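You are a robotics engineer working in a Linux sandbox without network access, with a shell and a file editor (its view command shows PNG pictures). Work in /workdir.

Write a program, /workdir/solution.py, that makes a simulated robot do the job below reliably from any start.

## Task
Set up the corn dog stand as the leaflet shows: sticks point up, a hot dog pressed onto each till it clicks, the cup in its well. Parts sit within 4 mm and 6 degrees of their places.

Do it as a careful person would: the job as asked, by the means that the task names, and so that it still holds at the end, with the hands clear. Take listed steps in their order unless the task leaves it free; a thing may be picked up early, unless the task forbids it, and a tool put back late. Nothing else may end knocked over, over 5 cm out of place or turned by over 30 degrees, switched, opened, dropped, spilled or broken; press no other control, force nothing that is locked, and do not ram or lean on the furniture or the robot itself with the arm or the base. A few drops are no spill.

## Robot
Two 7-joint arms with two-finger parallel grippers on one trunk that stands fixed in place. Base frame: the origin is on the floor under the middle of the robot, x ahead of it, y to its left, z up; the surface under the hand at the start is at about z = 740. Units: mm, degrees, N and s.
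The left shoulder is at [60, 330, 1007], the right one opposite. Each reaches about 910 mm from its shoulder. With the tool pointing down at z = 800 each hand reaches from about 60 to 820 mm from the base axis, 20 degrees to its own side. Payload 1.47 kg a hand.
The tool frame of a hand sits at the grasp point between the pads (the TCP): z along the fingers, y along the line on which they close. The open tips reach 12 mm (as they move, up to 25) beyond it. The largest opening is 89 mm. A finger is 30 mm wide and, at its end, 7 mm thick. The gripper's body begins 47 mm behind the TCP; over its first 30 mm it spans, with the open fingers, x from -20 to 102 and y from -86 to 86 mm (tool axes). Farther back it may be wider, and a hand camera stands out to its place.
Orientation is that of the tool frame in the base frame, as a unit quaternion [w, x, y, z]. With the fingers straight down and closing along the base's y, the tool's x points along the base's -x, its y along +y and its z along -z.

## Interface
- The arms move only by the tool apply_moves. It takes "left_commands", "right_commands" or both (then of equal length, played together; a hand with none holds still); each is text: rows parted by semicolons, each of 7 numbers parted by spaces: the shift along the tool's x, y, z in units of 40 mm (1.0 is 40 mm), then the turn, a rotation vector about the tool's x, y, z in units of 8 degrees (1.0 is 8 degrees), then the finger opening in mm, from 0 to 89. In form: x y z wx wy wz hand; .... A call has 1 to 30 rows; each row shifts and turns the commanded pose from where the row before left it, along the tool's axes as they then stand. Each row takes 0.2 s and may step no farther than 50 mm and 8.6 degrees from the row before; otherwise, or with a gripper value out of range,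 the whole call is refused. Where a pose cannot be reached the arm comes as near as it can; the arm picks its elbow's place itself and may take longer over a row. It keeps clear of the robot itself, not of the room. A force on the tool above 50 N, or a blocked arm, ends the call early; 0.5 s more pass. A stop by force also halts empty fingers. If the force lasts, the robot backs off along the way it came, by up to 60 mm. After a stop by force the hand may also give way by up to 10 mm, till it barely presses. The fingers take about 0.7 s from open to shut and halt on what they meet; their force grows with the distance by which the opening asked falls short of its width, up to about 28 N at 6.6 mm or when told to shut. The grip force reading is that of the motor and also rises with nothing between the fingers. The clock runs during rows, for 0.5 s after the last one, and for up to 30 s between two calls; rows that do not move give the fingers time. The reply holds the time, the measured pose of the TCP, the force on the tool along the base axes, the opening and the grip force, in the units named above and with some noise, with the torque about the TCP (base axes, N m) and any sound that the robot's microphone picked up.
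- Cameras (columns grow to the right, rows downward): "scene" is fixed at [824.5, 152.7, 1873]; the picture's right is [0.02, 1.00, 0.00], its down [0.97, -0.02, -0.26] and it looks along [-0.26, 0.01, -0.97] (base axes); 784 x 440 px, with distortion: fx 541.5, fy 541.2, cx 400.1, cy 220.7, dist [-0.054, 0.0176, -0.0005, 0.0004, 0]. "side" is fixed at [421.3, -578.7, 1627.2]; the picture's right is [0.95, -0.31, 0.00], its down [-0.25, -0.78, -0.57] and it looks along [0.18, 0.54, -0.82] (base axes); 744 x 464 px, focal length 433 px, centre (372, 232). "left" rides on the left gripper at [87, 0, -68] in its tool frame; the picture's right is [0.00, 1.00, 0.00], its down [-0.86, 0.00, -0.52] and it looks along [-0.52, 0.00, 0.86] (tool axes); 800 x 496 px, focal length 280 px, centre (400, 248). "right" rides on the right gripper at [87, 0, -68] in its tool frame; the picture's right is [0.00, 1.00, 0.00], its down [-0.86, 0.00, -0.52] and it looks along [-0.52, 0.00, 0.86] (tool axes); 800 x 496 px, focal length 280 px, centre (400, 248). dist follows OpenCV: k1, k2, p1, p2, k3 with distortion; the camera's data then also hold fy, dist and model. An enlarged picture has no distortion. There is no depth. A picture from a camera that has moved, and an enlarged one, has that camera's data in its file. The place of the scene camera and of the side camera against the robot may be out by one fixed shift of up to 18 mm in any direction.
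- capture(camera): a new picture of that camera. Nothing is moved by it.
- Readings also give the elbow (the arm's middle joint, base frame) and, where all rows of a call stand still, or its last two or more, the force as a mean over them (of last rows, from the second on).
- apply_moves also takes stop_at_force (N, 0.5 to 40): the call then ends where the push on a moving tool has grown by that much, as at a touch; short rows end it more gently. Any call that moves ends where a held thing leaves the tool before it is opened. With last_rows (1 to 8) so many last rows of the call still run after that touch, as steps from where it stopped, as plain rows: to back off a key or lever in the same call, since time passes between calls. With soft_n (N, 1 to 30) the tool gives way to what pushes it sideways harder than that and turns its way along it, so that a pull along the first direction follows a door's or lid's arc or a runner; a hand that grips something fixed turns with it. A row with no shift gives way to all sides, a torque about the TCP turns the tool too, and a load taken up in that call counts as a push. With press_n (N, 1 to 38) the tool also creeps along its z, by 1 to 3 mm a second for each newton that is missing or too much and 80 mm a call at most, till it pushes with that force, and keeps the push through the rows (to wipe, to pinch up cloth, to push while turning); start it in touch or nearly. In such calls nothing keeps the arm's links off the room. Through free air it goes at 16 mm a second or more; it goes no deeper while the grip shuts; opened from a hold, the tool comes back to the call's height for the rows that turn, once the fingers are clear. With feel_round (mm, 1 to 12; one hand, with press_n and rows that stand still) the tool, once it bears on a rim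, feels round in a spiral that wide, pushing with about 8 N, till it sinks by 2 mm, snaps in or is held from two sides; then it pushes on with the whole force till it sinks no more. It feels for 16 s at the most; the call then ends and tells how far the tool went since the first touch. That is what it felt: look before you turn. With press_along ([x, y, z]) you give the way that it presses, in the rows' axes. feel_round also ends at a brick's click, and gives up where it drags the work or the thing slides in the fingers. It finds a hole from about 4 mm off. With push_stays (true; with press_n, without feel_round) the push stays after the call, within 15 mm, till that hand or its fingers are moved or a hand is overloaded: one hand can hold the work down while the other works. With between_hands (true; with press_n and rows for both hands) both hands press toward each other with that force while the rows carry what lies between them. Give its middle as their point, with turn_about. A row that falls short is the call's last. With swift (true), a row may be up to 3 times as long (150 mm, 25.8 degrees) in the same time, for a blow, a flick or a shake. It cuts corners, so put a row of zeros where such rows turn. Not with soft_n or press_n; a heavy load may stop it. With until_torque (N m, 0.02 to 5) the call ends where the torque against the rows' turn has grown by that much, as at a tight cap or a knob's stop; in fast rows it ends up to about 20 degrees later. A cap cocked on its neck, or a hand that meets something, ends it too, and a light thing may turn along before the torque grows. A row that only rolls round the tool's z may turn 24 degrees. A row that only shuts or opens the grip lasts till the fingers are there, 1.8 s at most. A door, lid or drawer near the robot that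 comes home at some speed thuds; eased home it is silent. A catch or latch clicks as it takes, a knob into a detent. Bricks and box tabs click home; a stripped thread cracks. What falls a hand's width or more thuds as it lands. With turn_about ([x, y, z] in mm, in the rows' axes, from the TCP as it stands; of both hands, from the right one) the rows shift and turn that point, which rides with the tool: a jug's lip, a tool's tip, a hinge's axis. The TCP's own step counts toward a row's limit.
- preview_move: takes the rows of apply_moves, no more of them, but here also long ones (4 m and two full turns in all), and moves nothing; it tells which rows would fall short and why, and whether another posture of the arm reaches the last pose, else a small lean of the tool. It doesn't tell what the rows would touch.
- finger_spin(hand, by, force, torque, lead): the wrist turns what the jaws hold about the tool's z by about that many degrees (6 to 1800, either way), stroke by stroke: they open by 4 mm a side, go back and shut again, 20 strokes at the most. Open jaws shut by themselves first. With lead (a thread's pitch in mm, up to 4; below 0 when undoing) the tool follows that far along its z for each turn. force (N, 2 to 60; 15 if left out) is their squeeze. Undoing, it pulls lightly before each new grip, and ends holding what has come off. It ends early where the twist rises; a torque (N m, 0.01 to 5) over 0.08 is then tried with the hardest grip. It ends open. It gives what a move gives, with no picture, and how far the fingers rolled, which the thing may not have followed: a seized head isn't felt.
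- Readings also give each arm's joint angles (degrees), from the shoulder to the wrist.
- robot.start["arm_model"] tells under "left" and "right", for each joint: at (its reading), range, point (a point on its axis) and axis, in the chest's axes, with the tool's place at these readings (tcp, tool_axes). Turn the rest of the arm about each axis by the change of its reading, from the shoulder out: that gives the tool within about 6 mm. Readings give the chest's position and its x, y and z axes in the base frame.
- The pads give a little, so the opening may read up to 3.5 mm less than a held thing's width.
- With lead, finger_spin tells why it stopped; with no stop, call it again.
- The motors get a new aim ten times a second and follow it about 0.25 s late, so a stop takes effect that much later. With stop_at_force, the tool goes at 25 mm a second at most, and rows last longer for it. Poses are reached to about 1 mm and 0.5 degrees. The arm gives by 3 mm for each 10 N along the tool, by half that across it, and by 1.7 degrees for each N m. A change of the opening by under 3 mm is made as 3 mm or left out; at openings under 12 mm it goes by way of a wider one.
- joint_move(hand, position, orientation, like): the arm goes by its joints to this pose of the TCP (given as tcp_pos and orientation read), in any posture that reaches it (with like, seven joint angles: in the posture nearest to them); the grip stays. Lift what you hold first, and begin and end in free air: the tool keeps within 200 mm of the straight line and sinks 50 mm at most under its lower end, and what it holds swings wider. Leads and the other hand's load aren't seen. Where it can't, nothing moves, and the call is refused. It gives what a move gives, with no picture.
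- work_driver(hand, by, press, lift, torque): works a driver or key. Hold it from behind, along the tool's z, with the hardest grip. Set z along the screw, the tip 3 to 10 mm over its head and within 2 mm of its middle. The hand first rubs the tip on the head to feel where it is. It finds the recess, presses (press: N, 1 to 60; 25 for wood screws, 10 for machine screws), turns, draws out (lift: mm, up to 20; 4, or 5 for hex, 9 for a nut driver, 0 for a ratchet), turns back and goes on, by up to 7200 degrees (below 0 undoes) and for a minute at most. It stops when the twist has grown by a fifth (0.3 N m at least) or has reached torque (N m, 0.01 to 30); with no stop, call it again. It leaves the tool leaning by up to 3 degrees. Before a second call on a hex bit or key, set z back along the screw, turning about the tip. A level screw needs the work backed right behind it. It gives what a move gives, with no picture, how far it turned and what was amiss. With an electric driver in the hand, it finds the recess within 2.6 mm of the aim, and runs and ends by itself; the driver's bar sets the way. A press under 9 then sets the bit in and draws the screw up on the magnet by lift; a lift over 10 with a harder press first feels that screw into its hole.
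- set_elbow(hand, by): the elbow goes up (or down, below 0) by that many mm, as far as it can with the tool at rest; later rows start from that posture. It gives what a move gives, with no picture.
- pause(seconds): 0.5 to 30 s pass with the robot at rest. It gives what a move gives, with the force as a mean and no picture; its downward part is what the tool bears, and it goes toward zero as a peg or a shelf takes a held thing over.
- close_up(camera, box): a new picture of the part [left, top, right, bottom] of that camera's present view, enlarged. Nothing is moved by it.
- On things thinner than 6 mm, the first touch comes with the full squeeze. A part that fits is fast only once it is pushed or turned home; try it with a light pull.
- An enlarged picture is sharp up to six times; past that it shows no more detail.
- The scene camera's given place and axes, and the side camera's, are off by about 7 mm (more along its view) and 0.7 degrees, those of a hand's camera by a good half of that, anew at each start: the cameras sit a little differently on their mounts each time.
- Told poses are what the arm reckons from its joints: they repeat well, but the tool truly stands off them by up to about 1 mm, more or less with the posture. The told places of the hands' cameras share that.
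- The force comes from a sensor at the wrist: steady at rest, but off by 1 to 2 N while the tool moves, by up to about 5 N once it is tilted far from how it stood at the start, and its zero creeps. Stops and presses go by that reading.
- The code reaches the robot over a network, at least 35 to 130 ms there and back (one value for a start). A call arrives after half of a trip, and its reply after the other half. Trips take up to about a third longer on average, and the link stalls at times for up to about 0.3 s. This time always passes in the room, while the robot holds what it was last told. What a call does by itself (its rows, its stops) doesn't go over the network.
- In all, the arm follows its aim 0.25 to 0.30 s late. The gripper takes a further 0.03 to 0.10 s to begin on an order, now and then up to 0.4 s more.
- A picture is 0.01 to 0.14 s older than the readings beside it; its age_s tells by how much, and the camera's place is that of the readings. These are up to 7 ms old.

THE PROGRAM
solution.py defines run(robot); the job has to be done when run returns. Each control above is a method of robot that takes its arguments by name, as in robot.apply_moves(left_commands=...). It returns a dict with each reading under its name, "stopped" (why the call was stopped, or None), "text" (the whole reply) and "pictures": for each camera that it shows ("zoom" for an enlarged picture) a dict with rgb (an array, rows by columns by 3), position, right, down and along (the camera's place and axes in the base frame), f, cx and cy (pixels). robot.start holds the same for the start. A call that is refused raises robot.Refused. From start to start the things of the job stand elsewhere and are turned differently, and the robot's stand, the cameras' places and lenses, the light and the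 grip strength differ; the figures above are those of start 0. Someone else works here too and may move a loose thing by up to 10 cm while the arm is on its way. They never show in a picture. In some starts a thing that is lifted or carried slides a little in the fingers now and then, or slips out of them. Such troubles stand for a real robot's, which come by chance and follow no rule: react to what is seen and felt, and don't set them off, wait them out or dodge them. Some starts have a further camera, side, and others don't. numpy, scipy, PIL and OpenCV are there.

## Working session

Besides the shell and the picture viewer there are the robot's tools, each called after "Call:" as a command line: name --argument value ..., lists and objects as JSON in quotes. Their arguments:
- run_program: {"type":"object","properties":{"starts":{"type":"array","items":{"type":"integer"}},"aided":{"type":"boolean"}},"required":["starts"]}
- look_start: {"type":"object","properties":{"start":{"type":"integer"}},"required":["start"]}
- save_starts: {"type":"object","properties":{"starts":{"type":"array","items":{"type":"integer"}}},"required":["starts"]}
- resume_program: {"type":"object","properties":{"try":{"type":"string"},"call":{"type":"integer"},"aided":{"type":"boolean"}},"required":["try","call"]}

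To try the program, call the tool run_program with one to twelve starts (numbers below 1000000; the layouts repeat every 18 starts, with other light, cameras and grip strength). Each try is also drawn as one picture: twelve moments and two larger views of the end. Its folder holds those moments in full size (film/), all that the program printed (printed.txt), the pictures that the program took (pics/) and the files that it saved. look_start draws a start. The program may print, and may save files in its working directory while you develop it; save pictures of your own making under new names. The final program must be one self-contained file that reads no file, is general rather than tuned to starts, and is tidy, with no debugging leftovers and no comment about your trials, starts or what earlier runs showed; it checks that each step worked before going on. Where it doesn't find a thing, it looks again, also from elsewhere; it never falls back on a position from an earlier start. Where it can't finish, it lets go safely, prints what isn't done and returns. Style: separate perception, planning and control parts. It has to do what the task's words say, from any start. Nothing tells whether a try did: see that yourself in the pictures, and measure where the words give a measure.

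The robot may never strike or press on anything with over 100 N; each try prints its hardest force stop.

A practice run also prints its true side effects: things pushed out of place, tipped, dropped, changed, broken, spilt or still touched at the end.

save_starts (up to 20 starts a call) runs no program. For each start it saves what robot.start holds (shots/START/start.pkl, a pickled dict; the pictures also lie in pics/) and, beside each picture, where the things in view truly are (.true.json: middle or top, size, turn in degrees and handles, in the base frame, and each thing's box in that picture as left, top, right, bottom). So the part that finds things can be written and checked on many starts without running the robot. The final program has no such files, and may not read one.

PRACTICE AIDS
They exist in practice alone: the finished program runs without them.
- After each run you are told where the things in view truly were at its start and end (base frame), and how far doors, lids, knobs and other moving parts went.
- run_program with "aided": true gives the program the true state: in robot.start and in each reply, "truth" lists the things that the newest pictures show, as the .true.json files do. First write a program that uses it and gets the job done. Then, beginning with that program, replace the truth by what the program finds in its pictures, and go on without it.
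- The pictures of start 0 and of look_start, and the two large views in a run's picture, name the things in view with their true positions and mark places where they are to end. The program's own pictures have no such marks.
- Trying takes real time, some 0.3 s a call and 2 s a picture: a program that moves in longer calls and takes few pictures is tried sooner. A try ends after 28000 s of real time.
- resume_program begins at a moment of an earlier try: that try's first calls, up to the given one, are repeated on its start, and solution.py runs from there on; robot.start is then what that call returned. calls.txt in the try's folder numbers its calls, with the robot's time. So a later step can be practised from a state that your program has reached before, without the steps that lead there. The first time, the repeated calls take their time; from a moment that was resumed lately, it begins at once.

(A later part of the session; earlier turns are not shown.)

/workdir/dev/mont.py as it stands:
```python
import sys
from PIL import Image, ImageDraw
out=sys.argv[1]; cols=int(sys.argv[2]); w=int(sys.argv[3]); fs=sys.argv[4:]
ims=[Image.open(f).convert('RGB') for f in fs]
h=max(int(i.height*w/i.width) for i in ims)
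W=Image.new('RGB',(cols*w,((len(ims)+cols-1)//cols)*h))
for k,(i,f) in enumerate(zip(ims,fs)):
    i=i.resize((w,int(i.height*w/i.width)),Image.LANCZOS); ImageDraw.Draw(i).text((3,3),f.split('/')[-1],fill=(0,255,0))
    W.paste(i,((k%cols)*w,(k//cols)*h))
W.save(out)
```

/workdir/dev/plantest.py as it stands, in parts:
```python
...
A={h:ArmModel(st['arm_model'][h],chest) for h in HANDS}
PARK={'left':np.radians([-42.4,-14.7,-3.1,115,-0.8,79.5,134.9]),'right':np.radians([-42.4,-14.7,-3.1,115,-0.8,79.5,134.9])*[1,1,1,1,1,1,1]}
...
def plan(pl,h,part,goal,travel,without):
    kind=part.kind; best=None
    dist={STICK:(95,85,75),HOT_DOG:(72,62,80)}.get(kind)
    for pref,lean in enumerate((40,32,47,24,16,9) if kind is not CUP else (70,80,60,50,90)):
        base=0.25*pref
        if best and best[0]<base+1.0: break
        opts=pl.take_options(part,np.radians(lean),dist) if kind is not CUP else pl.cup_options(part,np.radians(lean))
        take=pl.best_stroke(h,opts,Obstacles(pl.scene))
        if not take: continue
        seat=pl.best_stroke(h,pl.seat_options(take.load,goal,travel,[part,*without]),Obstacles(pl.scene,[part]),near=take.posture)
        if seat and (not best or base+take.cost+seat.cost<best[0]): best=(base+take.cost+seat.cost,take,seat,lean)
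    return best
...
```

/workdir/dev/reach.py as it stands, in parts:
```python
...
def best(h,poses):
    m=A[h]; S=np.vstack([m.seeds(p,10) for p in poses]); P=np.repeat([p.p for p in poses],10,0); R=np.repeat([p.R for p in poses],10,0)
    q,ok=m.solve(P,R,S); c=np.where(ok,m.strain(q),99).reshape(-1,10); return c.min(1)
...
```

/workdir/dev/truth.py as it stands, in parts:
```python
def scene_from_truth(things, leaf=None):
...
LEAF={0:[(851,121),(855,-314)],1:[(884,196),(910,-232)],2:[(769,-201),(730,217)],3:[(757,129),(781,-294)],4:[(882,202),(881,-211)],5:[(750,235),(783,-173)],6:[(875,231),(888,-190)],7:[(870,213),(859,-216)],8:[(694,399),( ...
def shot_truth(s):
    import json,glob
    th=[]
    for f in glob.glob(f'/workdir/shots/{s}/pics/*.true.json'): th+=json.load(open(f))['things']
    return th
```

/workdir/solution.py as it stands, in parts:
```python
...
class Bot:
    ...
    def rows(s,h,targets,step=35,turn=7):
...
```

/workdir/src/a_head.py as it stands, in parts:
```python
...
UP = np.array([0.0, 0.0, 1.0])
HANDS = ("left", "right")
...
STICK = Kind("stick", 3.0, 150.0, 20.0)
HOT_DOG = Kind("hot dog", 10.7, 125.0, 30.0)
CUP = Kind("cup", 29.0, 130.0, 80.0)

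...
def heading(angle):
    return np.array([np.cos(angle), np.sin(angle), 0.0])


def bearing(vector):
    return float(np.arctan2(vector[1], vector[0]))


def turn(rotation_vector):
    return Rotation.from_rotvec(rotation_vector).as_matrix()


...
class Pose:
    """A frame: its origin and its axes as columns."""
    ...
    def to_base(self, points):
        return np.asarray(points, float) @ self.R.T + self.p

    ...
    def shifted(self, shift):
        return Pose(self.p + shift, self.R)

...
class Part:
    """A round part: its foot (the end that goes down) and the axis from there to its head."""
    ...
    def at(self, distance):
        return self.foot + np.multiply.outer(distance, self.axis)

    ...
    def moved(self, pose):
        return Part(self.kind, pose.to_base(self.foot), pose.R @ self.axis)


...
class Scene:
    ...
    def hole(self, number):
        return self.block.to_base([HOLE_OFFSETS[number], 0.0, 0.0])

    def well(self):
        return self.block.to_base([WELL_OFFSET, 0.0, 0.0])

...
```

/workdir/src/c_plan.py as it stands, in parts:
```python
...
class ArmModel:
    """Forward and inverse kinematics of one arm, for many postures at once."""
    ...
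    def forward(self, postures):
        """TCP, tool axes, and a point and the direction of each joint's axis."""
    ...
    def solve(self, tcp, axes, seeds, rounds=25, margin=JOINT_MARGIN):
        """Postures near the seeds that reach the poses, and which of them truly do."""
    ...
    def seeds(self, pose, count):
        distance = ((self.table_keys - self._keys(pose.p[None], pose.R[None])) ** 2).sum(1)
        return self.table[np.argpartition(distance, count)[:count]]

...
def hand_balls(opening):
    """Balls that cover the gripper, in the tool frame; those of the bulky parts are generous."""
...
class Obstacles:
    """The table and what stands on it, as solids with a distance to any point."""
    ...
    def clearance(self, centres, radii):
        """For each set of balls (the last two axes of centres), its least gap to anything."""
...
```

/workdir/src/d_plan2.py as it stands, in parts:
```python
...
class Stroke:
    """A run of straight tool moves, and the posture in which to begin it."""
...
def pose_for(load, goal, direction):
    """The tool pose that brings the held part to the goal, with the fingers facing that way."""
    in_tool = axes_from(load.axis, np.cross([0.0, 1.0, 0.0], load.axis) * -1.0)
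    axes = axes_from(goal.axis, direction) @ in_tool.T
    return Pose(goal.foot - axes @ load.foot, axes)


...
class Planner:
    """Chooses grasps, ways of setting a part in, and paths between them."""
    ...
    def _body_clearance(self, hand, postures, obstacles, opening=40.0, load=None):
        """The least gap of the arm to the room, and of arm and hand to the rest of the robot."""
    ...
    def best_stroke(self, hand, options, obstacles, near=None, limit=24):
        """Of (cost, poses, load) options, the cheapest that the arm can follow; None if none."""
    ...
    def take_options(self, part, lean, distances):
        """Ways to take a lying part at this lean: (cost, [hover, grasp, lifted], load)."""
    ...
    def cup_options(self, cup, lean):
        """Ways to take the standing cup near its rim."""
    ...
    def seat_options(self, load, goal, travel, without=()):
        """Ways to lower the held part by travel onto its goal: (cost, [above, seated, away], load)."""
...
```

```bash
cd /workdir; cat > dev/t5.py <<'E'
import sys; sys.argv=['x']
exec(open('dev/plantest.py').read())
sc=scene_from_truth(shot_truth(0),LEAF[0]); Q=dict(PARK); pl=Planner(sc,A,lambda h:Q[h])
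part=[p for p in sc.loose if p.kind is HOT_DOG][1]
for k in range(6): sc.sticks[k]=Part(STICK,sc.hole(k)-28*UP,UP)
sc.hot_dogs[5]=Part(HOT_DOG,sc.hole(5)+55*UP,UP)
goal=Part(HOT_DOG,sc.hole(4)+55*UP,UP)
np.set_printoptions(precision=1)
for lean in (47,40,32,24):
    o=pl.take_options(part,np.radians(lean),(72,62,80)); o.sort(key=lambda x:x[0]); load=o[0][2]; print(lean,o[0][0],load.foot,load.axis,load.at(72))
    ob=Obstacles(sc,[sc.sticks[4]])
    for y in (0,30,50,70,80,90,100):
        seated=pose_for(load,goal,heading(bearing(sc.block.R[:,0])+np.radians(y)))
        c,r=hand_balls(30); g=ob.clearance(seated.to_base(c)[:,None],r[:,None]); i=g.argmin(); print('  ',y,round(g[i],1),c[i],r[i],end=';')
    print()
E
python3 dev/t5.py
```

```text
[ 341.  621. 1072.]
[ 341. -621. 1072.]
47 0.15 [42.3  0.  64.3] [-0.7 -0.  -0.7] [-6.8 -0.  11.7]
   0 -21.4 [ -5.   0. -62.] 21.0;   30 -19.0 [ -5.  18. -62.] 21.0;   50 -16.8 [ -6.   32.9 -30. ] 8.5;   70 -2.4 [ -6.   32.9 -30. ] 8.5;   80 5.2 [ -6.   32.9 -30. ] 8.5;   90 6.8 [-4.5 24.5 12.8] 4.0;   100 7.9 [-4.5 24.5 12.8] 4.0;
40 0.0 [55.2 -0.  64.2] [-0.8 -0.  -0.6] [ 0.  -0.  17.9]
   0 -18.5 [ -5.   0. -62.] 21.0;   30 -15.0 [  6.   25.  -24.2] 8.5;   50 -15.2 [ -6.   32.9 -30. ] 8.5;   70 0.7 [ -6.   32.9 -30. ] 8.5;   80 6.1 [-4.5 24.5  4.8] 4.0;   90 6.8 [-4.5 24.5 12.8] 4.0;   100 8.0 [-4.5 24.5 12.8] 4.0;
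32 0.0 [61.1 -0.  54.8] [-0.8 -0.  -0.5] [ 0.  -0.  16.7]
   0 -13.6 [ -5.   0. -62.] 21.0;   30 -16.4 [  6.   25.  -24.2] 8.5;   50 -12.0 [ -6.   32.9 -30. ] 8.5;   70 3.9 [ -6.   32.9 -30. ] 8.5;   80 6.1 [-4.5 24.5  4.8] 4.0;   90 6.8 [-4.5 24.5 12.8] 4.0;   100 7.9 [-4.5 24.5 12.8] 4.0;
24 0.0 [65.8 -0.  44.8] [-0.9 -0.  -0.4] [-0.  -0.  15.5]
   0 -9.0 [ -5.   0. -62.] 21.0;   30 -16.9 [  6.   25.  -24.2] 8.5;   50 -9.4 [ -6.   32.9 -30. ] 8.5;   70 4.0 [-4.5 24.5 -3.2] 4.0;   80 6.1 [-4.5 24.5  4.8] 4.0;   90 6.8 [-4.5 24.5 12.8] 4.0;   100 7.8 [-4.5 24.5 12.8] 4.0;
```

```bash
cd /workdir; cat >> dev/t5.py <<'E'
print('---')
o=pl.take_options(part,np.radians(40),(72,62,80)); o.sort(key=lambda x:x[0]); load=o[0][2]
so=pl.seat_options(load,goal,85,[part,sc.sticks[4]])
m=A['right']
for c,poses,_ in so:
    print(round(c,2),np.degrees(bearing(poses[0].R[:,2])).round(),end=' ')
    for p in poses:
        q,ok=m.solve(p.p,p.R,m.seeds(p,13)); print(ok.sum(),pl._body_clearance('right',q[ok],ob).round() if ok.any() else '',end=' ')
    print()
E
python3 dev/t5.py | sed -n '/---/,$p'
```

```text
---
```

```bash
cd /workdir; sed -i 's/np.cross(\[0.0, 1.0, 0.0\], load.axis) \* -1.0)/np.cross([0.0, 1.0, 0.0], load.axis))/' src/d_plan2.py; export OMP_NUM_THREADS=1; python3 dev/plantest.py 0; (python3 dev/plantest.py 1 2 3 4 5 6 7 8 9 > /tmp/a.txt & python3 dev/plantest.py 10 11 12 13 14 15 16 17 > /tmp/b.txt; wait; cat /tmp/a.txt /tmp/b.txt | grep -v "park True" | cut -c1-150)
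```

```text
[ 341.  621. 1072.]
[ 341. -621. 1072.]
== layout 0
  stick 0 hole 5 cost 0.4 take 0.2 seat 0.2 lean 40 roll -0 yaw 290 1 2 [ -1.  24.  18. 115. -56.  62. 131.] [-2. 39. 15. 88. 51. 54. 72.]
  stick 1 hole 4 cost 0.5 take 0.3 seat 0.2 lean 40 roll -0 yaw 290 2 2 [ 35.  31. -24. 107. -36.  53. 118.] [ -0.  30.  11. 100.  58.  53.  65.]
  stick 2 hole 3 cost 0.5 take 0.3 seat 0.2 lean 40 roll -0 yaw 290 2 2 [ 32.  38. -22.  96. -32.  56. 114.] [ -2.  22.  11. 111.  61.  53.  61.]
  stick 3 hole 2 cost 0.7 take 0.5 seat 0.2 lean 40 roll -0 yaw 290 2 2 [ 16.  44.  -2.  81. -43.  66. 116.] [ -6.  15.  14. 122.  63.  52.  57.]
  stick 4 hole 1 cost 1.0 take 0.8 seat 0.3 lean 40 roll 8 yaw 290 2 2 [ 16.  46.  -3.  78. -46.  60. 122.] [ -6.   8.  13. 131.  66.  53.  54.]
  stick 5 hole 0 cost 1.7 take 1.4 seat 0.3 lean 40 roll 16 yaw 290 2 2 [ 16.  49.  -4.  76. -49.  55. 129.] [  2.  -0.   4. 140.  67.  55.  51.]
  park True
  hot dog 0 hole 5 cost 1.9 take 0.9 seat 1.0 lean 40 roll -0 yaw 110 1 2 [ -79.   33.   62.  123.    6.   61. -123.] [12. 47. 14. 58. 41. 67. 91.]
  hot dog 1 hole 4 cost 2.0 take 0.6 seat 1.4 lean 40 roll -0 yaw 70 1 3 [ -67.   36.   55.  115.    7.   62. -121.] [  25.   41.   -3.   63. -137.  -39.  -56.]
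  hot dog 2 hole 3 cost 1.4 take 0.4 seat 1.0 lean 40 roll -0 yaw 50 2 2 [ -53.   37.   43.  106.   13.   65. -123.] [ -24.   38.   71.  108.  -91.   27. -114.]
  hot dog 3 hole 2 cost 1.1 take 0.3 seat 0.8 lean 40 roll -0 yaw 0 2 2 [ -47.   43.   41.   96.   10.   67. -118.] [ 20.  31.  47.  92. -77.  74. -74.]
  hot dog 4 hole 1 cost 1.1 take 0.4 seat 0.7 lean 40 roll -0 yaw 0 2 2 [ -41.   50.   40.   84.    8.   70. -115.] [ 25.  27.  45.  96. -73.  75. -71.]
  hot dog 5 hole 0 cost 1.0 take 0.7 seat 0.3 lean 40 roll -0 yaw 0 2 2 [  -8.   52.   -7.   67.   41.   84. -128.] [ 72.  19.  -8.  99. -54.  64. -74.]
  park True
  cup 0 hole 5 NO PLAN
  park True
  time 10.14220905303955
[ 341.  621. 1072.]
[ 341. -621. 1072.]
== layout 1
  time 12.736235857009888
== layout 2
  time 7.677520513534546
== layout 3
  time 7.775725364685059
== layout 4
  cup 0 hole 5 NO PLAN
  time 12.608725309371948
== layout 5
  time 7.595178842544556
== layout 6
  time 8.564181327819824
== layout 7
  cup 0 hole 5 NO PLAN
  time 16.042593240737915
== layout 8
  stick 1 hole 4 cost 0.7 take 0.5 seat 0.2 lean 40 roll -8 yaw 50 3 None [  8. -11.  -5. 159. -71.  42. 118.] [-37.  21.  69. 150.   7. -27. 151.]
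  time 10.970486640930176
== layout 9
  cup 0 hole 5 NO PLAN
  time 10.64076018333435
[ 341.  621. 1072.]
[ 341. -621. 1072.]
== layout 10
  hot dog 5 hole 0 cost 1.6 take 1.3 seat 0.3 lean 40 roll 16 yaw 20 None 2 [ -30.   24.   27.  119.   47.   45. -144.] [ 34.   9.  45. 116. -67.  60.
  time 8.736135005950928
== layout 11
  time 10.648134708404541
== layout 12
  cup 0 hole 5 NO PLAN
  time 9.971540212631226
== layout 13
  time 7.128149032592773
== layout 14
  stick 4 hole 1 cost 4.4 take 3.9 seat 0.3 lean 32 roll 32 yaw 50 3 2 [ 35.  57. -20.  66. -34.  54. 148.] [-13.  33.  47. 136.   7. -38. 149.]
  stick 5 hole 0 cost 6.5 take 5.0 seat 0.7 lean 24 roll 40 yaw 50 4 2 [ 18.  55.   3.  69. -61.  47. 163.] [-21.  39.  45. 141. -10. -50. 153.]
  time 14.350401401519775
== layout 15
  hot dog 4 hole 1 cost 3.2 take 1.0 seat 1.0 lean 9 roll 8 yaw 290 2 2 [ -28.   54.   38.   70.  -20.   63. -115.] [ -11.   -1.   50.  139. -123.   5
  hot dog 5 hole 0 cost 3.4 take 1.6 seat 0.5 lean 9 roll 16 yaw 20 2 1 [  -6.   48.    3.   71.   18.   54. -135.] [-33.  18.  28. 120.  76.  79.  45
  cup 0 hole 5 NO PLAN
  time 14.350193738937378
== layout 16
  cup 0 hole 5 NO PLAN
  time 7.759007215499878
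== layout 17
  time 8.70188021659851
```

```bash
cd /workdir; sed -i 's/CUP = Kind("cup", 29.0, 130.0, 80.0)/CUP = Kind("cup", 29.0, 130.0, 67.0)/' src/a_head.py; sed -i 's/(70,80,60,50,90)/(60,70,50,40,80)/' dev/plantest.py; export OMP_NUM_THREADS=1; (python3 dev/plantest.py 0 4 7 9 > /tmp/a.txt & python3 dev/plantest.py 12 15 16 > /tmp/b.txt; wait; cat /tmp/a.txt /tmp/b.txt | grep -v "park True" | cut -c1-150)
cat > dev/aided1.py <<'E'

import pickle, time
np.set_printoptions(precision=1,suppress=True,linewidth=200)
PARK=np.radians([-42.4,-14.7,-3.1,115,-0.8,79.5,134.9])
class Bot:
    def __init__(s,robot):
        s.r=robot; s.last=dict(robot.start); s.grip={'left':89,'right':89}; s.n=0; s.truth=robot.start.get('truth')
        st=robot.start; chest=Pose(np.array(st['chest position']),np.array(st['chest axes']).T)
        s.models={h:ArmModel(st['arm_model'][h],chest) for h in HANDS}; s.known=None
    def upd(s,rep,h=None,tag=''):
        s.last.update(rep); s.rep=rep
        extra=[l for l in rep['text'].split('\n') if not l.startswith(('time','left_','right_','chest','left joints','right joints','truth'))]
        if h: print('  %6.1f %-8s'%(rep['time'],tag),h[0],np.array(rep[h+'_tcp_pos']),'F',rep[h+'_force'],'T',rep[h+'_ft_torque'],'w',rep[h+'_width'],rep[h+'_grasp_force'],'|',rep['stopped'],extra or '')
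        return rep
    def pose(s,h):
        q=s.last[h+'_orientation']; return Pose(np.array(s.last[h+'_tcp_pos'],float),Rotation.from_quat([*q[1:],q[0]]).as_matrix())
    def q(s,h): return np.radians(s.last[h+'_joint angles'])
    def move(s,h,goal,g=None,step=15,tag='move',extra=0,**k):
        if g is not None: s.grip[h]=g
        a=s.pose(h); R=a.R; rv=Rotation.from_matrix(R.T@goal.R).as_rotvec()
        n=min(30-extra,max(1,int(np.ceil(max(np.linalg.norm(goal.p-a.p)/step,np.degrees(np.linalg.norm(rv))/5))))); rows=[]
        for i in range(n):
            rows.append([*(R.T@(goal.p-a.p)/n/40),*(np.degrees(rv)/n/8),s.grip[h]]); R=R@turn(rv/n)
        rows+=[[0]*6+[s.grip[h]]]*extra
        return s.send(h,rows,tag,**k)
    def send(s,h,rows,tag,**k):
        return s.upd(s.r.apply_moves(**{h+'_commands':';'.join(' '.join('%.4f'%v for v in r) for r in rows)},**k),h,tag)
    def fingers(s,h,g):
        s.grip[h]=g; return s.send(h,[[0]*6+[g]]*2,'grip')
    def jmove(s,h,q,pose=None):
        pose=pose or s.models[h].pose(q); x=Rotation.from_matrix(pose.R).as_quat()
        rep=s.upd(s.r.joint_move(hand=h,position=pose.p.tolist(),orientation=[float(x[3]),*x[:3].tolist()],like=np.degrees(q).tolist()),h,'joint')
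        print('        dq',np.degrees(s.q(h)-q),'dp',s.pose(h).p-pose.p)
    def go(s,pl,h,stroke,load=None):
        path=pl.path(h,stroke.posture,s.last[h+'_width'],load)
        if path is None: print('NO PATH'); path=[stroke.posture]
        for q in path[:-1]: s.jmove(h,q)
        s.jmove(h,path[-1],stroke.poses[0])
    def save(s,name,pic,rep):
        s.n+=1; name='%03d_%s'%(s.n,name); pic=dict(pic); rgb=pic.pop('rgb')
        pickle.dump(dict(pic=pic,last={k:v for k,v in s.last.items() if k!='pictures'},truth=rep.get('truth')),open(name+'.pkl','wb')); cv2.imwrite(name+'.png',rgb[...,::-1])
    def cap(s,c,name):
        rep=s.r.capture(camera=c); s.last.update(rep); pic=rep['pictures'][c]; s.save(name,pic,rep); s.truth=rep.get('truth'); return pic
    def zoom(s,c,pic,P,half,name):
        d=P-pic['position']; u=pic['cx']+pic['f']*(d@pic['right'])/(d@pic['along']); v=pic['cy']+pic['f']*(d@pic['down'])/(d@pic['along'])
        hv=half*0.62; u=np.clip(u,half,800-half); v=np.clip(v,hv,496-hv)
        rep=s.r.close_up(camera=c,box=[int(u-half),int(v-hv),int(u+half),int(v+hv)]); s.save(name,rep['pictures']['zoom'],rep)
    def show(s,name,P):
        c=[t for t in s.truth if t['name']==name]
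        if c:
            t=min(c,key=lambda t:np.linalg.norm(np.array(t['centre'])-P)); print('     truth',t['name'],t['centre'],t['yaw'],t['tilt'],t['foot_top_z'],'expected',P)
def plan(pl,h,part,goal,travel,without):
    kind=part.kind; best=None
    dist={STICK:(95,85,75),HOT_DOG:(72,62,80)}.get(kind)
    for pref,lean in enumerate((40,32,47,24,16,9) if kind is not CUP else (60,70,50,40,80)):
        base=0.25*pref
        if best and best[0]<base+1.0: break
        opts=pl.take_options(part,np.radians(lean),dist) if kind is not CUP else pl.cup_options(part,np.radians(lean))
        take=pl.best_stroke(h,opts,Obstacles(pl.scene))
        if not take: continue
        seat=pl.best_stroke(h,pl.seat_options(take.load,goal,travel,[part,*without]),Obstacles(pl.scene,[part]),near=take.posture)
        if seat and (not best or base+take.cost+seat.cost<best[0]): best=(base+take.cost+seat.cost,take,seat,lean)
    return best
E
cat > dev/p3.py <<'E'
def run(robot):
    b=Bot(robot); print(type(b.truth), str(b.truth)[:300])
    sc=scene_from_truth(b.truth,LEAF[0]); pl=Planner(sc,b.models,b.q)
    b.go(pl,'right',Stroke(0,[b.models['right'].pose(PARK)],PARK))
    for kind,h,name,idx in ((STICK,'left','pointed stick',(0,1)),(HOT_DOG,'right','hot dog',(0,1)),(CUP,'left','dipping cup',(0,))):
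        parts=[p for p in sc.parts() if p.kind is kind]
        for i in idx:
            part=parts[i]; k=(2,1)[i]
            goal=Part(kind,sc.hole(k)+UP*(-28 if kind is STICK else 55),UP) if kind is not CUP else Part(CUP,sc.well()-24*UP,UP)
            travel={STICK:45,HOT_DOG:85,CUP:45}[kind]
            c,take,seat,lean=plan(pl,h,part,goal,travel,[sc.sticks[k]] if kind is HOT_DOG else [])
            print('==',name,i,lean,take.load.foot,take.load.axis)
            b.fingers(h,kind.opening if kind is not CUP else 89)
            b.go(pl,h,take); pic=b.cap(h,'hover'); b.zoom(h,pic,part.middle,160,'hoverz')
            b.move(h,take.poses[1],stop_at_force=5); b.fingers(h,0); pic=b.cap(h,'gripped'); b.zoom(h,pic,part.at(20),90,'grippedz')
            if kind is CUP: sc.cup=None
            else: sc.loose.remove(part)
            b.move(h,take.poses[2]); pic=b.cap(h,'lifted'); b.show(name,take.load.moved(b.pose(h)).middle)
            b.go(pl,h,seat,take.load); pic=b.cap(h,'above'); held=take.load.moved(b.pose(h)); b.show(name,held.middle); b.zoom(h,pic,held.foot,100,'abovez')
            if kind is HOT_DOG:
                for z in (55,35,20,12,8,4,0,-4,-8,-12,-16):
                    rep=b.move(h,seat.poses[1].shifted(z*UP),step=4,stop_at_force=25)
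                    if rep['stopped'] or abs(rep[h+'_force'][2])>28: break
            else:
                b.move(h,seat.poses[1].shifted(-6*UP),step=4,stop_at_force=6)
            pic=b.cap(h,'seated'); b.show(name,take.load.moved(b.pose(h)).middle)
            b.fingers(h,kind.opening); b.move(h,seat.poses[2]); pic=b.cap(h,'away'); b.show(name,goal.middle)
            if kind is STICK: sc.sticks[k]=goal
            elif kind is HOT_DOG: sc.hot_dogs[k]=goal
            else: sc.cup=goal
        b.go(pl,h,Stroke(0,[b.models[h].pose(PARK)],PARK))
    b.cap('scene','end')
E
cat src/a_head.py src/c_plan.py src/d_plan2.py dev/truth.py dev/aided1.py dev/p3.py > solution.py
```

```text
[ 341.  621. 1072.]
[ 341. -621. 1072.]
== layout 0
  cup 0 hole 5 cost 3.1 take 0.1 seat 2.5 lean 50 roll 0 yaw 90 1 1 [ -5.   7.  13. 123.  43.  64.  57.] [ 20.  55.   5.  56.  37.  49. 107.]
  time 10.35818600654602
== layout 4
  cup 0 hole 5 NO PLAN
  time 12.025628089904785
== layout 7
  cup 0 hole 5 cost 3.6 take 0.1 seat 2.7 lean 40 roll -0 yaw 90 1 1 [ -9.  31.  24. 100.  54.  42.  75.] [12. 60. 13. 51. 43. 57. 91.]
  time 14.46234917640686
== layout 9
  cup 0 hole 5 NO PLAN
  time 9.545268058776855
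[ 341.  621. 1072.]
[ 341. -621. 1072.]
== layout 12
  cup 0 hole 5 cost 3.7 take 0.2 seat 3.0 lean 50 roll 0 yaw 270 2 2 [ 20.  42.  10.  78.  38.  39. 105.] [ 51.  57.  12.  49. -50.  82. -76.]
  time 9.922910690307617
== layout 15
  hot dog 4 hole 1 cost 3.2 take 1.0 seat 1.0 lean 9 roll 8 yaw 290 2 2 [ -28.   54.   38.   70.  -20.   63. -115.] [ -11.   -1.   50.  139. -123.   5
  hot dog 5 hole 0 cost 3.4 take 1.6 seat 0.5 lean 9 roll 16 yaw 20 2 1 [  -6.   48.    3.   71.   18.   54. -135.] [-33.  18.  28. 120.  76.  79.  45
  cup 0 hole 5 NO PLAN
  time 13.007697582244873
== layout 16
  cup 0 hole 5 cost 5.6 take 2.1 seat 3.0 lean 50 roll 0 yaw 270 2 3 [ 16.  60.  18.  47.  25.  59. 103.] [  64.   54.  -21.   61.  -22.   46. -111.]
  time 7.042080640792847
```

Call:
run_program --starts '[0]' --aided true

```text
start 0: the program crashed; ended at 21 s after 13 calls; force stops 0; side effects: skewer is still touched; picture: runs/004_start0/film.png
truly, at the start (base frame, mm): skewer block middle [615.0, 90.0, 758.0], turned -15.0 degrees; pointed stick middle [577.0, 349.0, 761.0], turned 170.0 degrees; pointed stick middle [619.0, 342.0, 761.0], turned 170.0 degrees; pointed stick middle [661.0, 334.0, 761.0], turned 170.0 degrees; pointed stick middle [703.0, 326.0, 761.0], turned 170.0 degrees; pointed stick middle [746.0, 318.0, 761.0], turned 170.0 degrees; pointed stick middle [788.0, 310.0, 761.0], turned 170.0 degrees; dipping cup middle [485.0, -142.0, 805.0], turned 123.0 degrees; hot dog middle [466.0, -344.0, 760.0], turned -165.0 degrees; hot dog middle [508.0, -334.0, 760.0], turned -165.0 degrees; hot dog middle [550.0, -325.0, 760.0], turned -165.0 degrees; hot dog middle [592.0, -315.0, 760.0], turned -165.0 degrees; hot dog middle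 [633.0, -306.0, 760.0], turned -165.0 degrees; hot dog middle [675.0, -296.0, 760.0], turned -165.0 degrees; ribbed board middle [571.0, -320.0, 750.0], turned -77.0 degrees
truly, at the end (base frame, mm): skewer block middle [615.0, 90.0, 758.0], turned -15.0 degrees; pointed stick middle [539.0, 39.0, 929.0], turned -66.0 degrees; pointed stick middle [618.0, 341.0, 761.0], turned 170.0 degrees; pointed stick middle [661.0, 333.0, 761.0], turned 170.0 degrees; pointed stick middle [703.0, 326.0, 761.0], turned 170.0 degrees; pointed stick middle [745.0, 318.0, 761.0], turned 170.0 degrees; pointed stick middle [787.0, 310.0, 761.0], turned 170.0 degrees; dipping cup middle [485.0, -142.0, 805.0], turned 123.0 degrees; hot dog middle [466.0, -344.0, 760.0], turned -165.0 degrees; hot dog middle [508.0, -334.0, 760.0], turned -165.0 degrees; hot dog middle [550.0, -325.0, 760.0], turned -165.0 degrees; hot dog middle [592.0, -315.0, 760.0], turned -165.0 degrees; hot dog middle [633.0, -306.0, 760.0], turned -165.0 degrees; hot dog middle [675.0, -296.0, 760.0], turned -165.0 degrees; stick rest middle [682.0, 329.0, 751.0], turned -101.0 degrees; muffin middle [475.0, -830.0, 756.0], turned -40.0 degrees
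'> [{'name': 'skewer block', 'centre': [615.0, 90.0, 758.0], 'size': [360.0, 100.0, 36.0], 'yaw': -15.0, 'tilt': 0, 'foot_top_z': [740.0, 776.0]}, {'name': 'pointed stick', 'centre': [577.0, 349.0, 761.0], 'size': [6.0, 6.0, 150.0], 'yaw': 170.0, 'tilt': 90, 'foot_top_z': [758.0, 764.0]}, {'name': 'poi
     6.6 joint    r [ 341.3 -620.5 1072.4] F [0.2, -0.3, 0.2] T [0.04, 0.03, 0.0] w 88.7 0.1 | None 
        dq [ 2.7  0.1 -2.3 -0.1 -0.5  0.1  0.6] dp [0.2 0.1 0.4]
== pointed stick 0 40 [65.1 -0.  72.7] [-0.8  0.  -0.6]
     8.3 grip     l [ 338.8  617.6 1010. ] F [0.1, 0.2, 0.2] T [-0.04, 0.01, 0.0] w 19.6 0.1 | None 
    11.0 joint    l [572.8 328.5 835.2] F [0.7, 0.4, 0.7] T [-0.12, 0.09, 0.05] w 19.6 0.1 | None 
        dq [ 1.5 -0.3 -1.7  0.2  0.4 -0.4 -0. ] dp [-0.3  0.8  0.3]
    15.0 move     l [573.6 327.  775. ] F [0.1, 0.9, 3.2] T [-0.07, 0.11, 0.09] w 19.6 0.0 | None 
    16.5 grip     l [573.7 326.3 774.9] F [1.4, -0.2, 3.1] T [-0.07, 0.1, 0.08] w 5.6 26.9 | None 
    18.1 move     l [572.4 327.9 834.3] F [1.1, 0.5, 0.5] T [-0.11, 0.13, 0.1] w 5.6 26.9 | None 
     truth pointed stick [576.0, 350.0, 820.0] -12.0 90 [817.0, 823.0] expected [576.3 349.2 820.4]
    20.5 joint    l [535.3  40.1 955.8] F [-0.1, 0.0, -0.1] T [0.0, -0.02, 0.0] w 5.6 27.2 | None 
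        dq [ 3.1 -0.4 -3.1  0.1  0.8 -0.1 -0.3] dp [-0.2 -0.3 -0.4]
Traceback (most recent call last):
  File "solution.py", line 692, in run
    b.go(pl,h,seat,take.load); pic=b.cap(h,'above'); held=take.load.moved(b.pose(h)); b.show(name,held.middle); b.zoom(h,pic,held.foot,100,'abovez')
    ~~~~^^^^^^^^^^^^^^^^^^^^^
  File "solution.py", line 648, in go
    s.jmove(h,path[-1],stroke.poses[0])
    ~~~~~~~^^^^^^^^^^^^^^^^^^^^^^^^^^^^
  File "solution.py", line 642, in jmove
    rep=s.upd(s.r.joint_move(hand=h,position=pose.p.tolist(),orientation=[float(x[3]),*x[:3].tolist()],like=np.degrees(q).tolist()),h,'joint')
              ~~~~~~~~~~~~~~^^^^^^^^^^^^^^^^^^^^^^^^^^^^^^^^^^^^^^^^^^^^^^^^^^^^^^^^^^^^^^^^^^^^^^^^^^^^^^^^^^^^^^^^^^^^^^^^^^^^^^^
Refused: it found no way there; nothing moved
```

```bash
cd /workdir; cd runs/004_start0; cat calls.txt | tr '\n' ';'; python3 ../../dev/mont.py /tmp/m.png 2 800 001_hover.png 002_hoverz.png 003_gripped.png 004_grippedz.png 005_lifted.png film/11*
```

```text
1 6.6 s joint_move;2 8.3 s apply_moves;3 11.0 s joint_move;4 11.1 s capture;5 11.2 s close_up;6 15.0 s apply_moves;7 16.5 s apply_moves;8 16.6 s capture;9 16.7 s close_up;10 18.1 s apply_moves;11 18.2 s capture;12 20.5 s joint_move;
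```

View /tmp/m.png

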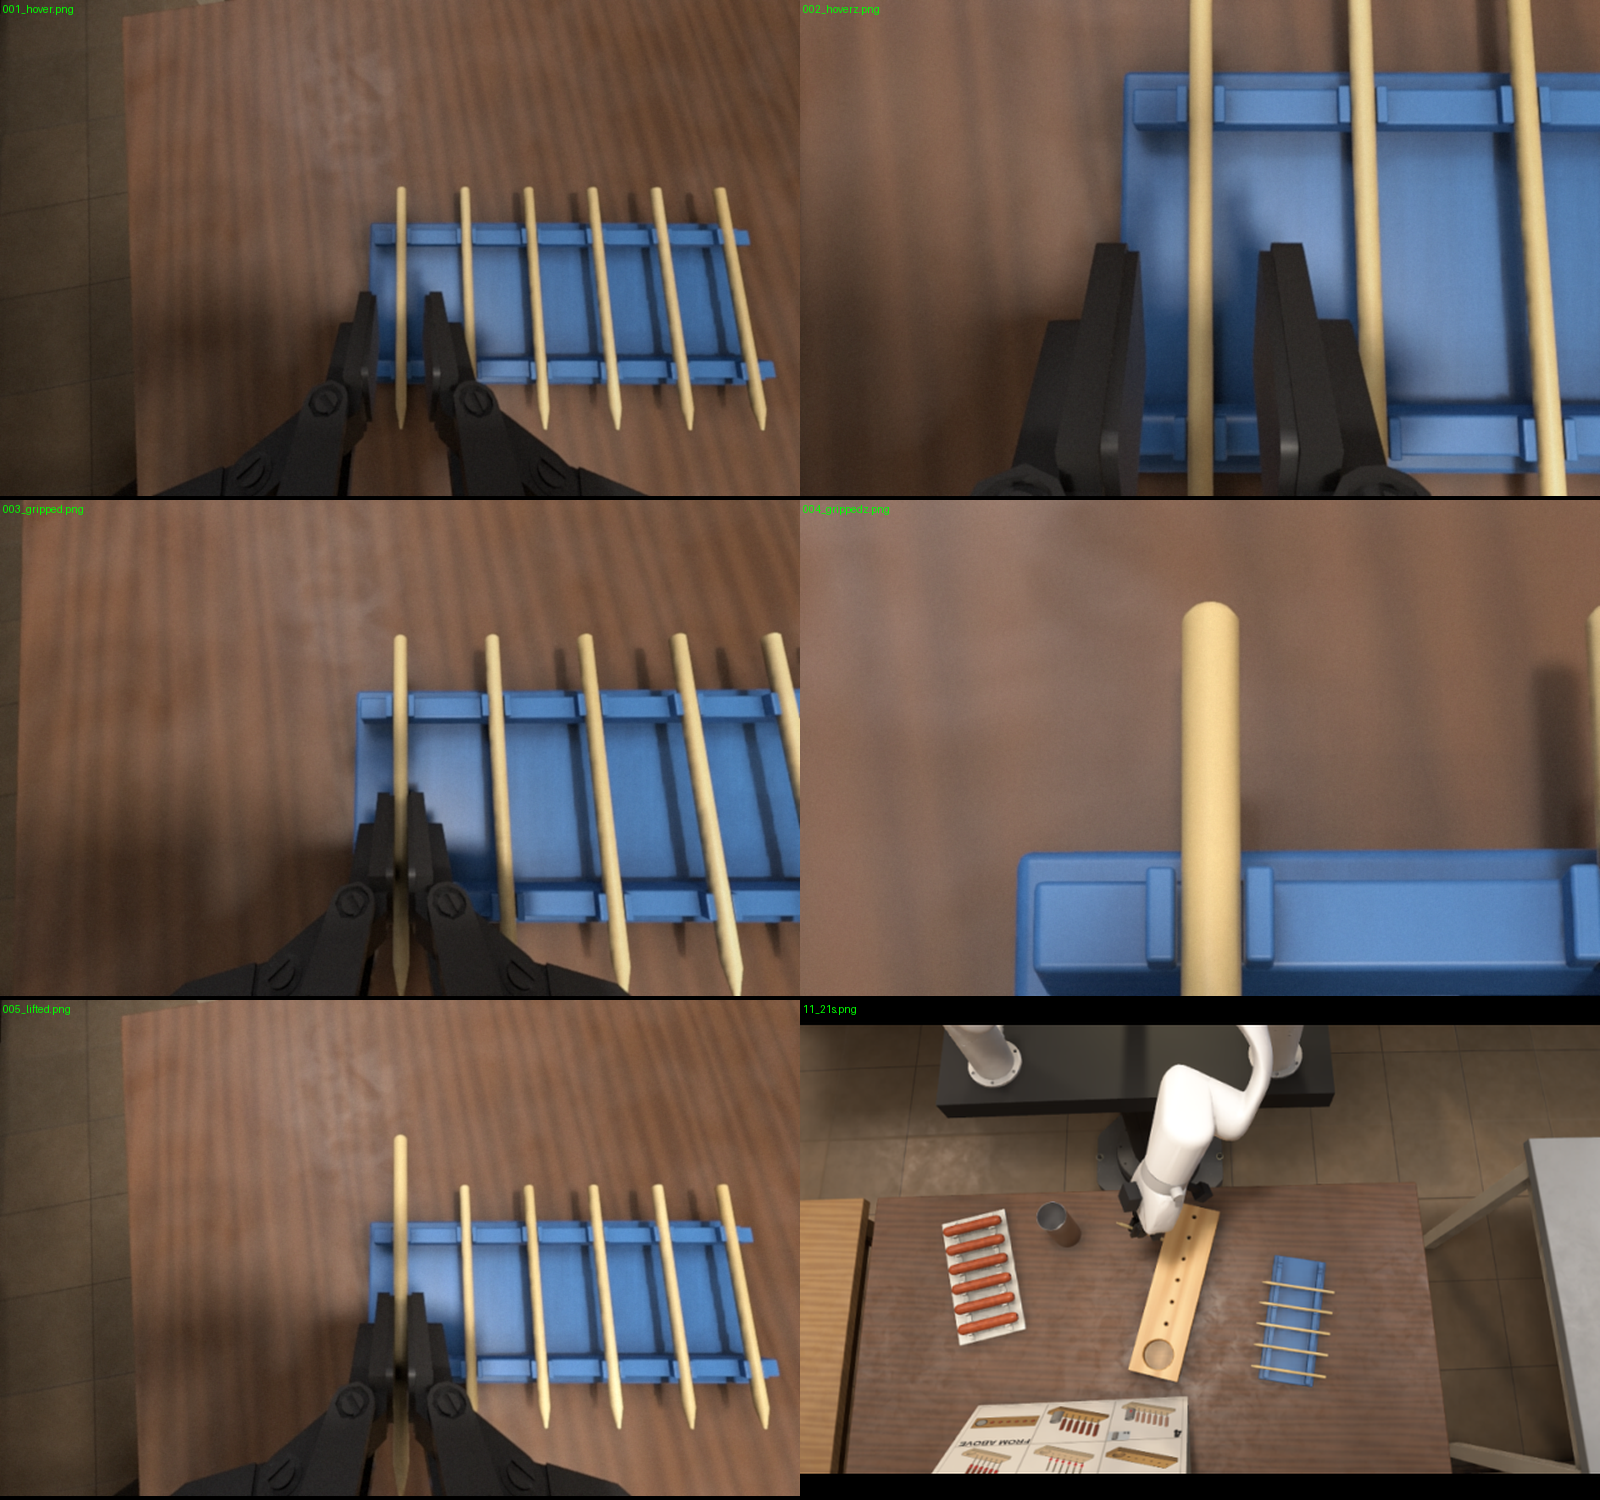

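```bash
cd /workdir; cat > dev/p4.py <<'E'
MODEL=%s
def run(robot):
    robot.start.setdefault('arm_model',MODEL)
    print(robot.start.keys())
    b=Bot(robot); b.grip['left']=0
    sc=scene_from_truth(TRUTH,LEAF[0]); pl=Planner(sc,b.models,b.q)
    part=sc.loose[0]; sc.loose.remove(part); h='left'
    load=Part(STICK,np.array([65.1,0,72.7]),np.array([-np.cos(np.radians(40)),0,-np.sin(np.radians(40))]))
    goal=Part(STICK,sc.hole(2)-28*UP,UP)
    seat=pl.best_stroke(h,pl.seat_options(load,goal,45,[]),Obstacles(sc))
    print('now',np.degrees(b.q(h)),'goal',np.degrees(seat.posture),seat.poses[0].p)
    m=b.models[h]; q0=b.q(h)
    tcp=m.forward(np.linspace(q0,seat.posture,11))[0]; print(tcp)
    for dz in (0,10,20,30,45,60,90,130):
        pose=seat.poses[0].shifted(dz*UP); q=m.solve(pose.p,pose.R,seat.posture)[0][0]
        t=time.time()
        try: b.jmove(h,q,pose); print('ok at',dz); break
        except robot.Refused as e: print(dz,e,time.time()-t)
    for dz2 in (60,45,30,20,10,0):
        if dz2>=dz: continue
        pose=seat.poses[0].shifted(dz2*UP); q=m.solve(pose.p,pose.R,b.q(h))[0][0]
        try: b.jmove(h,q,pose); print('ok at',dz2)
        except robot.Refused as e: print(dz2,e)
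    b.move(h,seat.poses[0]); pic=b.cap(h,'above'); held=load.moved(b.pose(h)); b.show('pointed stick',held.middle); b.zoom(h,pic,held.foot,100,'abovez')
    b.move(h,seat.poses[1].shifted(-8*UP),step=4,stop_at_force=6)
    pic=b.cap(h,'seated'); b.show('pointed stick',load.moved(b.pose(h)).middle)
    b.fingers(h,20); b.move(h,seat.poses[2]); pic=b.cap(h,'away'); b.show('pointed stick',goal.middle)
E
python3 - <<'E'
import pickle,json
st=pickle.load(open('/workdir/shots/0/start.pkl','rb'))
s=open('/workdir/dev/p4.py').read()%(repr(st['arm_model'])+'\nTRUTH='+repr(json.load(open('/workdir/shots/0/pics/000_scene.true.json'))['things']))
open('/workdir/dev/p4x.py','w').write(s)
E
cat src/a_head.py src/c_plan.py src/d_plan2.py dev/truth.py dev/aided1.py dev/p4x.py > solution.py
```

```text
(no output)
```

Call:
resume_program --try "004_start0" --call 12 --aided true

```text
start 0: the program ran to its end; ended at 31 s after 9 calls; force stops 0; side effects: none; picture: runs/005_start0/film.png
truly, at the start (base frame, mm): skewer block middle [615.0, 90.0, 758.0], turned -15.0 degrees; pointed stick middle [577.0, 349.0, 761.0], turned 170.0 degrees; pointed stick middle [619.0, 342.0, 761.0], turned 170.0 degrees; pointed stick middle [661.0, 334.0, 761.0], turned 170.0 degrees; pointed stick middle [703.0, 326.0, 761.0], turned 170.0 degrees; pointed stick middle [746.0, 318.0, 761.0], turned 170.0 degrees; pointed stick middle [788.0, 310.0, 761.0], turned 170.0 degrees; dipping cup middle [485.0, -142.0, 805.0], turned 123.0 degrees; hot dog middle [466.0, -344.0, 760.0], turned -165.0 degrees; hot dog middle [508.0, -334.0, 760.0], turned -165.0 degrees; hot dog middle [550.0, -325.0, 760.0], turned -165.0 degrees; hot dog middle [592.0, -315.0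, 760.0], turned -165.0 degrees; hot dog middle [633.0, -306.0, 760.0], turned -165.0 degrees; hot dog middle [675.0, -296.0, 760.0], turned -165.0 degrees; ribbed board middle [571.0, -320.0, 750.0], turned -77.0 degrees
truly, at the end (base frame, mm): skewer block middle [615.0, 90.0, 758.0], turned -15.0 degrees; pointed stick middle [554.0, 107.0, 821.0], turned -14.0 degrees; pointed stick middle [618.0, 341.0, 761.0], turned 170.0 degrees; pointed stick middle [661.0, 333.0, 761.0], turned 170.0 degrees; pointed stick middle [703.0, 326.0, 761.0], turned 170.0 degrees; pointed stick middle [745.0, 318.0, 761.0], turned 170.0 degrees; pointed stick middle [787.0, 310.0, 761.0], turned 170.0 degrees; dipping cup middle [485.0, -142.0, 805.0], turned 123.0 degrees; hot dog middle [466.0, -344.0, 760.0], turned -165.0 degrees; hot dog middle [508.0, -334.0, 760.0], turned -165.0 degrees; hot dog middle [550.0, -325.0, 760.0], turned -165.0 degrees; hot dog middle [592.0, -315.0, 760.0], turned -165.0 degrees; hot dog middle [633.0, -306.0, 760.0], turned -165.0 degrees; hot dog middle [675.0, -296.0, 760.0], turned -165.0 degrees; stick rest middle [682.0, 329.0, 751.0], turned -101.0 degrees; muffin middle [475.0, -830.0, 756.0], turned -40.0 degrees
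dict_keys(['stopped', 'text', 'time', 'left_tcp_pos', 'left_orientation', 'left_force', 'left_ft_torque', 'left_width', 'left_grasp_force', 'left_joint angles', 'left_elbow', 'right_tcp_pos', 'right_orientation', 'right_force', 'right_ft_torque', 'right_width', 'right_grasp_force', 'right_joint angles', 'right_elbow', 'chest position', 'chest axes', 'truth', 'pictures', 'arm_model'])
now [-20.3   5.5  50.  123.4  13.5  30.6 127. ] goal [ -8.5  17.8  49.  144.3  47.4 -38.  144.5] [540.8 109.9 889.6]
[[535.2  39.9 955.7]
 [540.2  30.1 950. ]
 [545.   24.4 944.3]
 [549.3  22.7 938.3]
 [552.7  25.1 931.8]
 [555.1  31.2 924.8]
 [556.1  41.1 917.4]
 [555.3  54.2 909.8]
 [552.7  70.4 902.4]
 [547.8  89.1 895.5]
 [540.8 109.9 889.6]]
    23.7 joint    l [540.6 109.7 889.7] F [0.3, 0.5, 0.6] T [-0.03, 0.11, -0.06] w 5.6 27.1 | None 
        dq [-0.  -0.  -0.2  0.1 -0.4  0.1  0.2] dp [-0.2 -0.2  0.1]
ok at 0
    24.5 move     l [540.8 109.6 889.9] F [0.1, 0.4, 0.6] T [-0.03, 0.08, -0.05] w 5.6 26.8 | None 
     truth pointed stick [554.0, 106.0, 867.0] -14.0 0 [792.0, 942.0] expected [554.2 106.  868.3]
    28.3 move     l [541.1 110.4 843.7] F [1.2, 0.8, 1.3] T [-0.05, 0.0, -0.07] w 5.6 27.2 | stopped in row 14 (left hand): the force on the tool changed by as much as was asked; the commanded pose now lies on the row's line, as far along as the tool got ["stopped in row 14 (left hand): the force on the tool changed by as much as was asked; the commanded pose now lies on the row's line, as far along as the tool got"]
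     truth pointed stick [554.0, 107.0, 821.0] -14.0 0 [746.0, 896.0] expected [554.5 106.9 822.1]
    29.6 grip     l [540.7 110.3 843.4] F [0.4, 0.5, 0.6] T [-0.04, 0.11, -0.06] w 20.0 0.1 | None 
    31.1 move     l [490.8 123.6 863.4] F [0.8, 0.6, 0.5] T [-0.05, 0.14, -0.09] w 20.0 0.0 | None 
     truth pointed stick [554.0, 107.0, 821.0] -14.0 0 [746.0, 896.0] expected [554.1 106.3 823. ]
```

```bash
cd /workdir; d=$(ls -d runs/* | tail -1); echo $d; cat $d/printed.txt
```

```text
runs/005_start0
dict_keys(['stopped', 'text', 'time', 'left_tcp_pos', 'left_orientation', 'left_force', 'left_ft_torque', 'left_width', 'left_grasp_force', 'left_joint angles', 'left_elbow', 'right_tcp_pos', 'right_orientation', 'right_force', 'right_ft_torque', 'right_width', 'right_grasp_force', 'right_joint angles', 'right_elbow', 'chest position', 'chest axes', 'truth', 'pictures', 'arm_model'])
now [-20.3   5.5  50.  123.4  13.5  30.6 127. ] goal [ -8.5  17.8  49.  144.3  47.4 -38.  144.5] [540.8 109.9 889.6]
[[535.2  39.9 955.7]
 [540.2  30.1 950. ]
 [545.   24.4 944.3]
 [549.3  22.7 938.3]
 [552.7  25.1 931.8]
 [555.1  31.2 924.8]
 [556.1  41.1 917.4]
 [555.3  54.2 909.8]
 [552.7  70.4 902.4]
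 [547.8  89.1 895.5]
 [540.8 109.9 889.6]]
    23.7 joint    l [540.6 109.7 889.7] F [0.3, 0.5, 0.6] T [-0.03, 0.11, -0.06] w 5.6 27.1 | None 
        dq [-0.  -0.  -0.2  0.1 -0.4  0.1  0.2] dp [-0.2 -0.2  0.1]
ok at 0
    24.5 move     l [540.8 109.6 889.9] F [0.1, 0.4, 0.6] T [-0.03, 0.08, -0.05] w 5.6 26.8 | None 
     truth pointed stick [554.0, 106.0, 867.0] -14.0 0 [792.0, 942.0] expected [554.2 106.  868.3]
    28.3 move     l [541.1 110.4 843.7] F [1.2, 0.8, 1.3] T [-0.05, 0.0, -0.07] w 5.6 27.2 | stopped in row 14 (left hand): the force on the tool changed by as much as was asked; the commanded pose now lies on the row's line, as far along as the tool got ["stopped in row 14 (left hand): the force on the tool changed by as much as was asked; the commanded pose now lies on the row's line, as far along as the tool got"]
     truth pointed stick [554.0, 107.0, 821.0] -14.0 0 [746.0, 896.0] expected [554.5 106.9 822.1]
    29.6 grip     l [540.7 110.3 843.4] F [0.4, 0.5, 0.6] T [-0.04, 0.11, -0.06] w 20.0 0.1 | None 
    31.1 move     l [490.8 123.6 863.4] F [0.8, 0.6, 0.5] T [-0.05, 0.14, -0.09] w 20.0 0.0 | None 
     truth pointed stick [554.0, 107.0, 821.0] -14.0 0 [746.0, 896.0] expected [554.1 106.3 823. ]
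```

```bash
cd /workdir; cat > dev/t6.py <<'E'
import sys; sys.argv=['x']
exec(open('dev/plantest.py').read())
sc=scene_from_truth(shot_truth(0),LEAF[0]); Q=dict(PARK); Q['left']=np.radians(st['left_joint angles']); pl=Planner(sc,A,lambda h:Q[h]); h='left'
part=sc.loose[0]; goal=Part(STICK,sc.hole(2)-28*UP,UP)
c,take,seat,lean=plan(pl,h,part,goal,45,[])
print(np.degrees(take.posture),np.degrees(seat.posture),seat.poses[0].p,seat.poses[0].R[:,2]*100)
Q[h]=A[h].solve(take.poses[2].p,take.poses[2].R,take.posture)[0][0]; sc.loose.remove(part)
path=pl.path(h,seat.posture,6,take.load)
for q in path: print(np.degrees(q),A[h].pose(q).p)
print(A[h].forward(np.linspace(path[0],path[-1],11))[0])
print(repr(seat.posture.tolist()),seat.poses[0].p.tolist(),seat.poses[0].R.tolist())
E
python3 dev/t6.py
```

```text
[ 341.  621. 1072.]
[ 341. -621. 1072.]
[ -1.  24.  18. 115. -56.  62. 131.] [-16.  22.  58. 143.  51. -41. 138.] [541. 110. 890.] [ 74. -20. -64.]
[-25.   6.  55. 123.  13.  31. 127.] [534.  38. 958.]
[-16.  22.  58. 143.  51. -41. 138.] [541. 110. 890.]
[[534.  38. 958.]
 [540.  26. 953.]
 [546.  19. 949.]
 [551.  16. 944.]
 [555.  18. 938.]
 [558.  25. 931.]
 [559.  35. 923.]
 [559.  49. 915.]
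 [555.  67. 906.]
 [549.  87. 897.]
 [541. 110. 890.]]
[-0.2805887558010618, 0.3800583343007432, 1.0121816488348454, 2.498650180014301, 0.886023402363812, -0.7177284921458886, 2.4160060833645214] [540.7588464471189, 109.89285713964954, 889.6300030187404] [[-0.6208851530148457, 0.2588190451025208, 0.7399421116938482], [0.16636567534280197, 0.9659258262890683, -0.19826689127414623], [-0.7660444431189781, 1.4793497282431393e-17, -0.6427876096865394]]
```

```bash
cd /workdir; cat > dev/p5.py <<'E'
def run(robot):
    b=Bot(robot); b.grip['left']=0; h='left'; m=b.models[h]
    G=np.array([-0.2805887558010618, 0.3800583343007432, 1.0121816488348454, 2.498650180014301, 0.886023402363812, -0.7177284921458886, 2.4160060833645214])
    q0=b.q(h)
    def go(q,tag):
        t=time.time()
        try: b.jmove(h,q); print('ok',tag,np.degrees(q),time.time()-t); return True
        except robot.Refused as e: print('REFUSED',tag,np.degrees(q),e,time.time()-t); return False
    if not go(G,'same'):
      if not go(G,'again'):
        pose=m.pose(G)
        for dz in (20,60,120):
            q=m.solve(pose.p+dz*UP,pose.R,G)[0][0]
            if go(q,'up%d'%dz): go(q0,'back'); break
        for s in (0.25,0.5,0.75,1.0):
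            go(q0+(G-q0)*s,'share %.2f'%s)
    pose=m.pose(G).shifted(100*UP)
    seeds=np.vstack([m.seeds(pose,60)]); Q,ok=m.solve(pose.p,pose.R,seeds); Q=Q[ok]; Q=Q[np.argsort(Q[:,2]+10*(Q[:,5]>0)+20*(Q[:,6]>0))]
    for q in Q[::max(1,len(Q)//8)]: go(q,'family')
E
cat src/a_head.py src/c_plan.py src/d_plan2.py dev/truth.py dev/aided1.py dev/p5.py > solution.py
```

```text
(no output)
```

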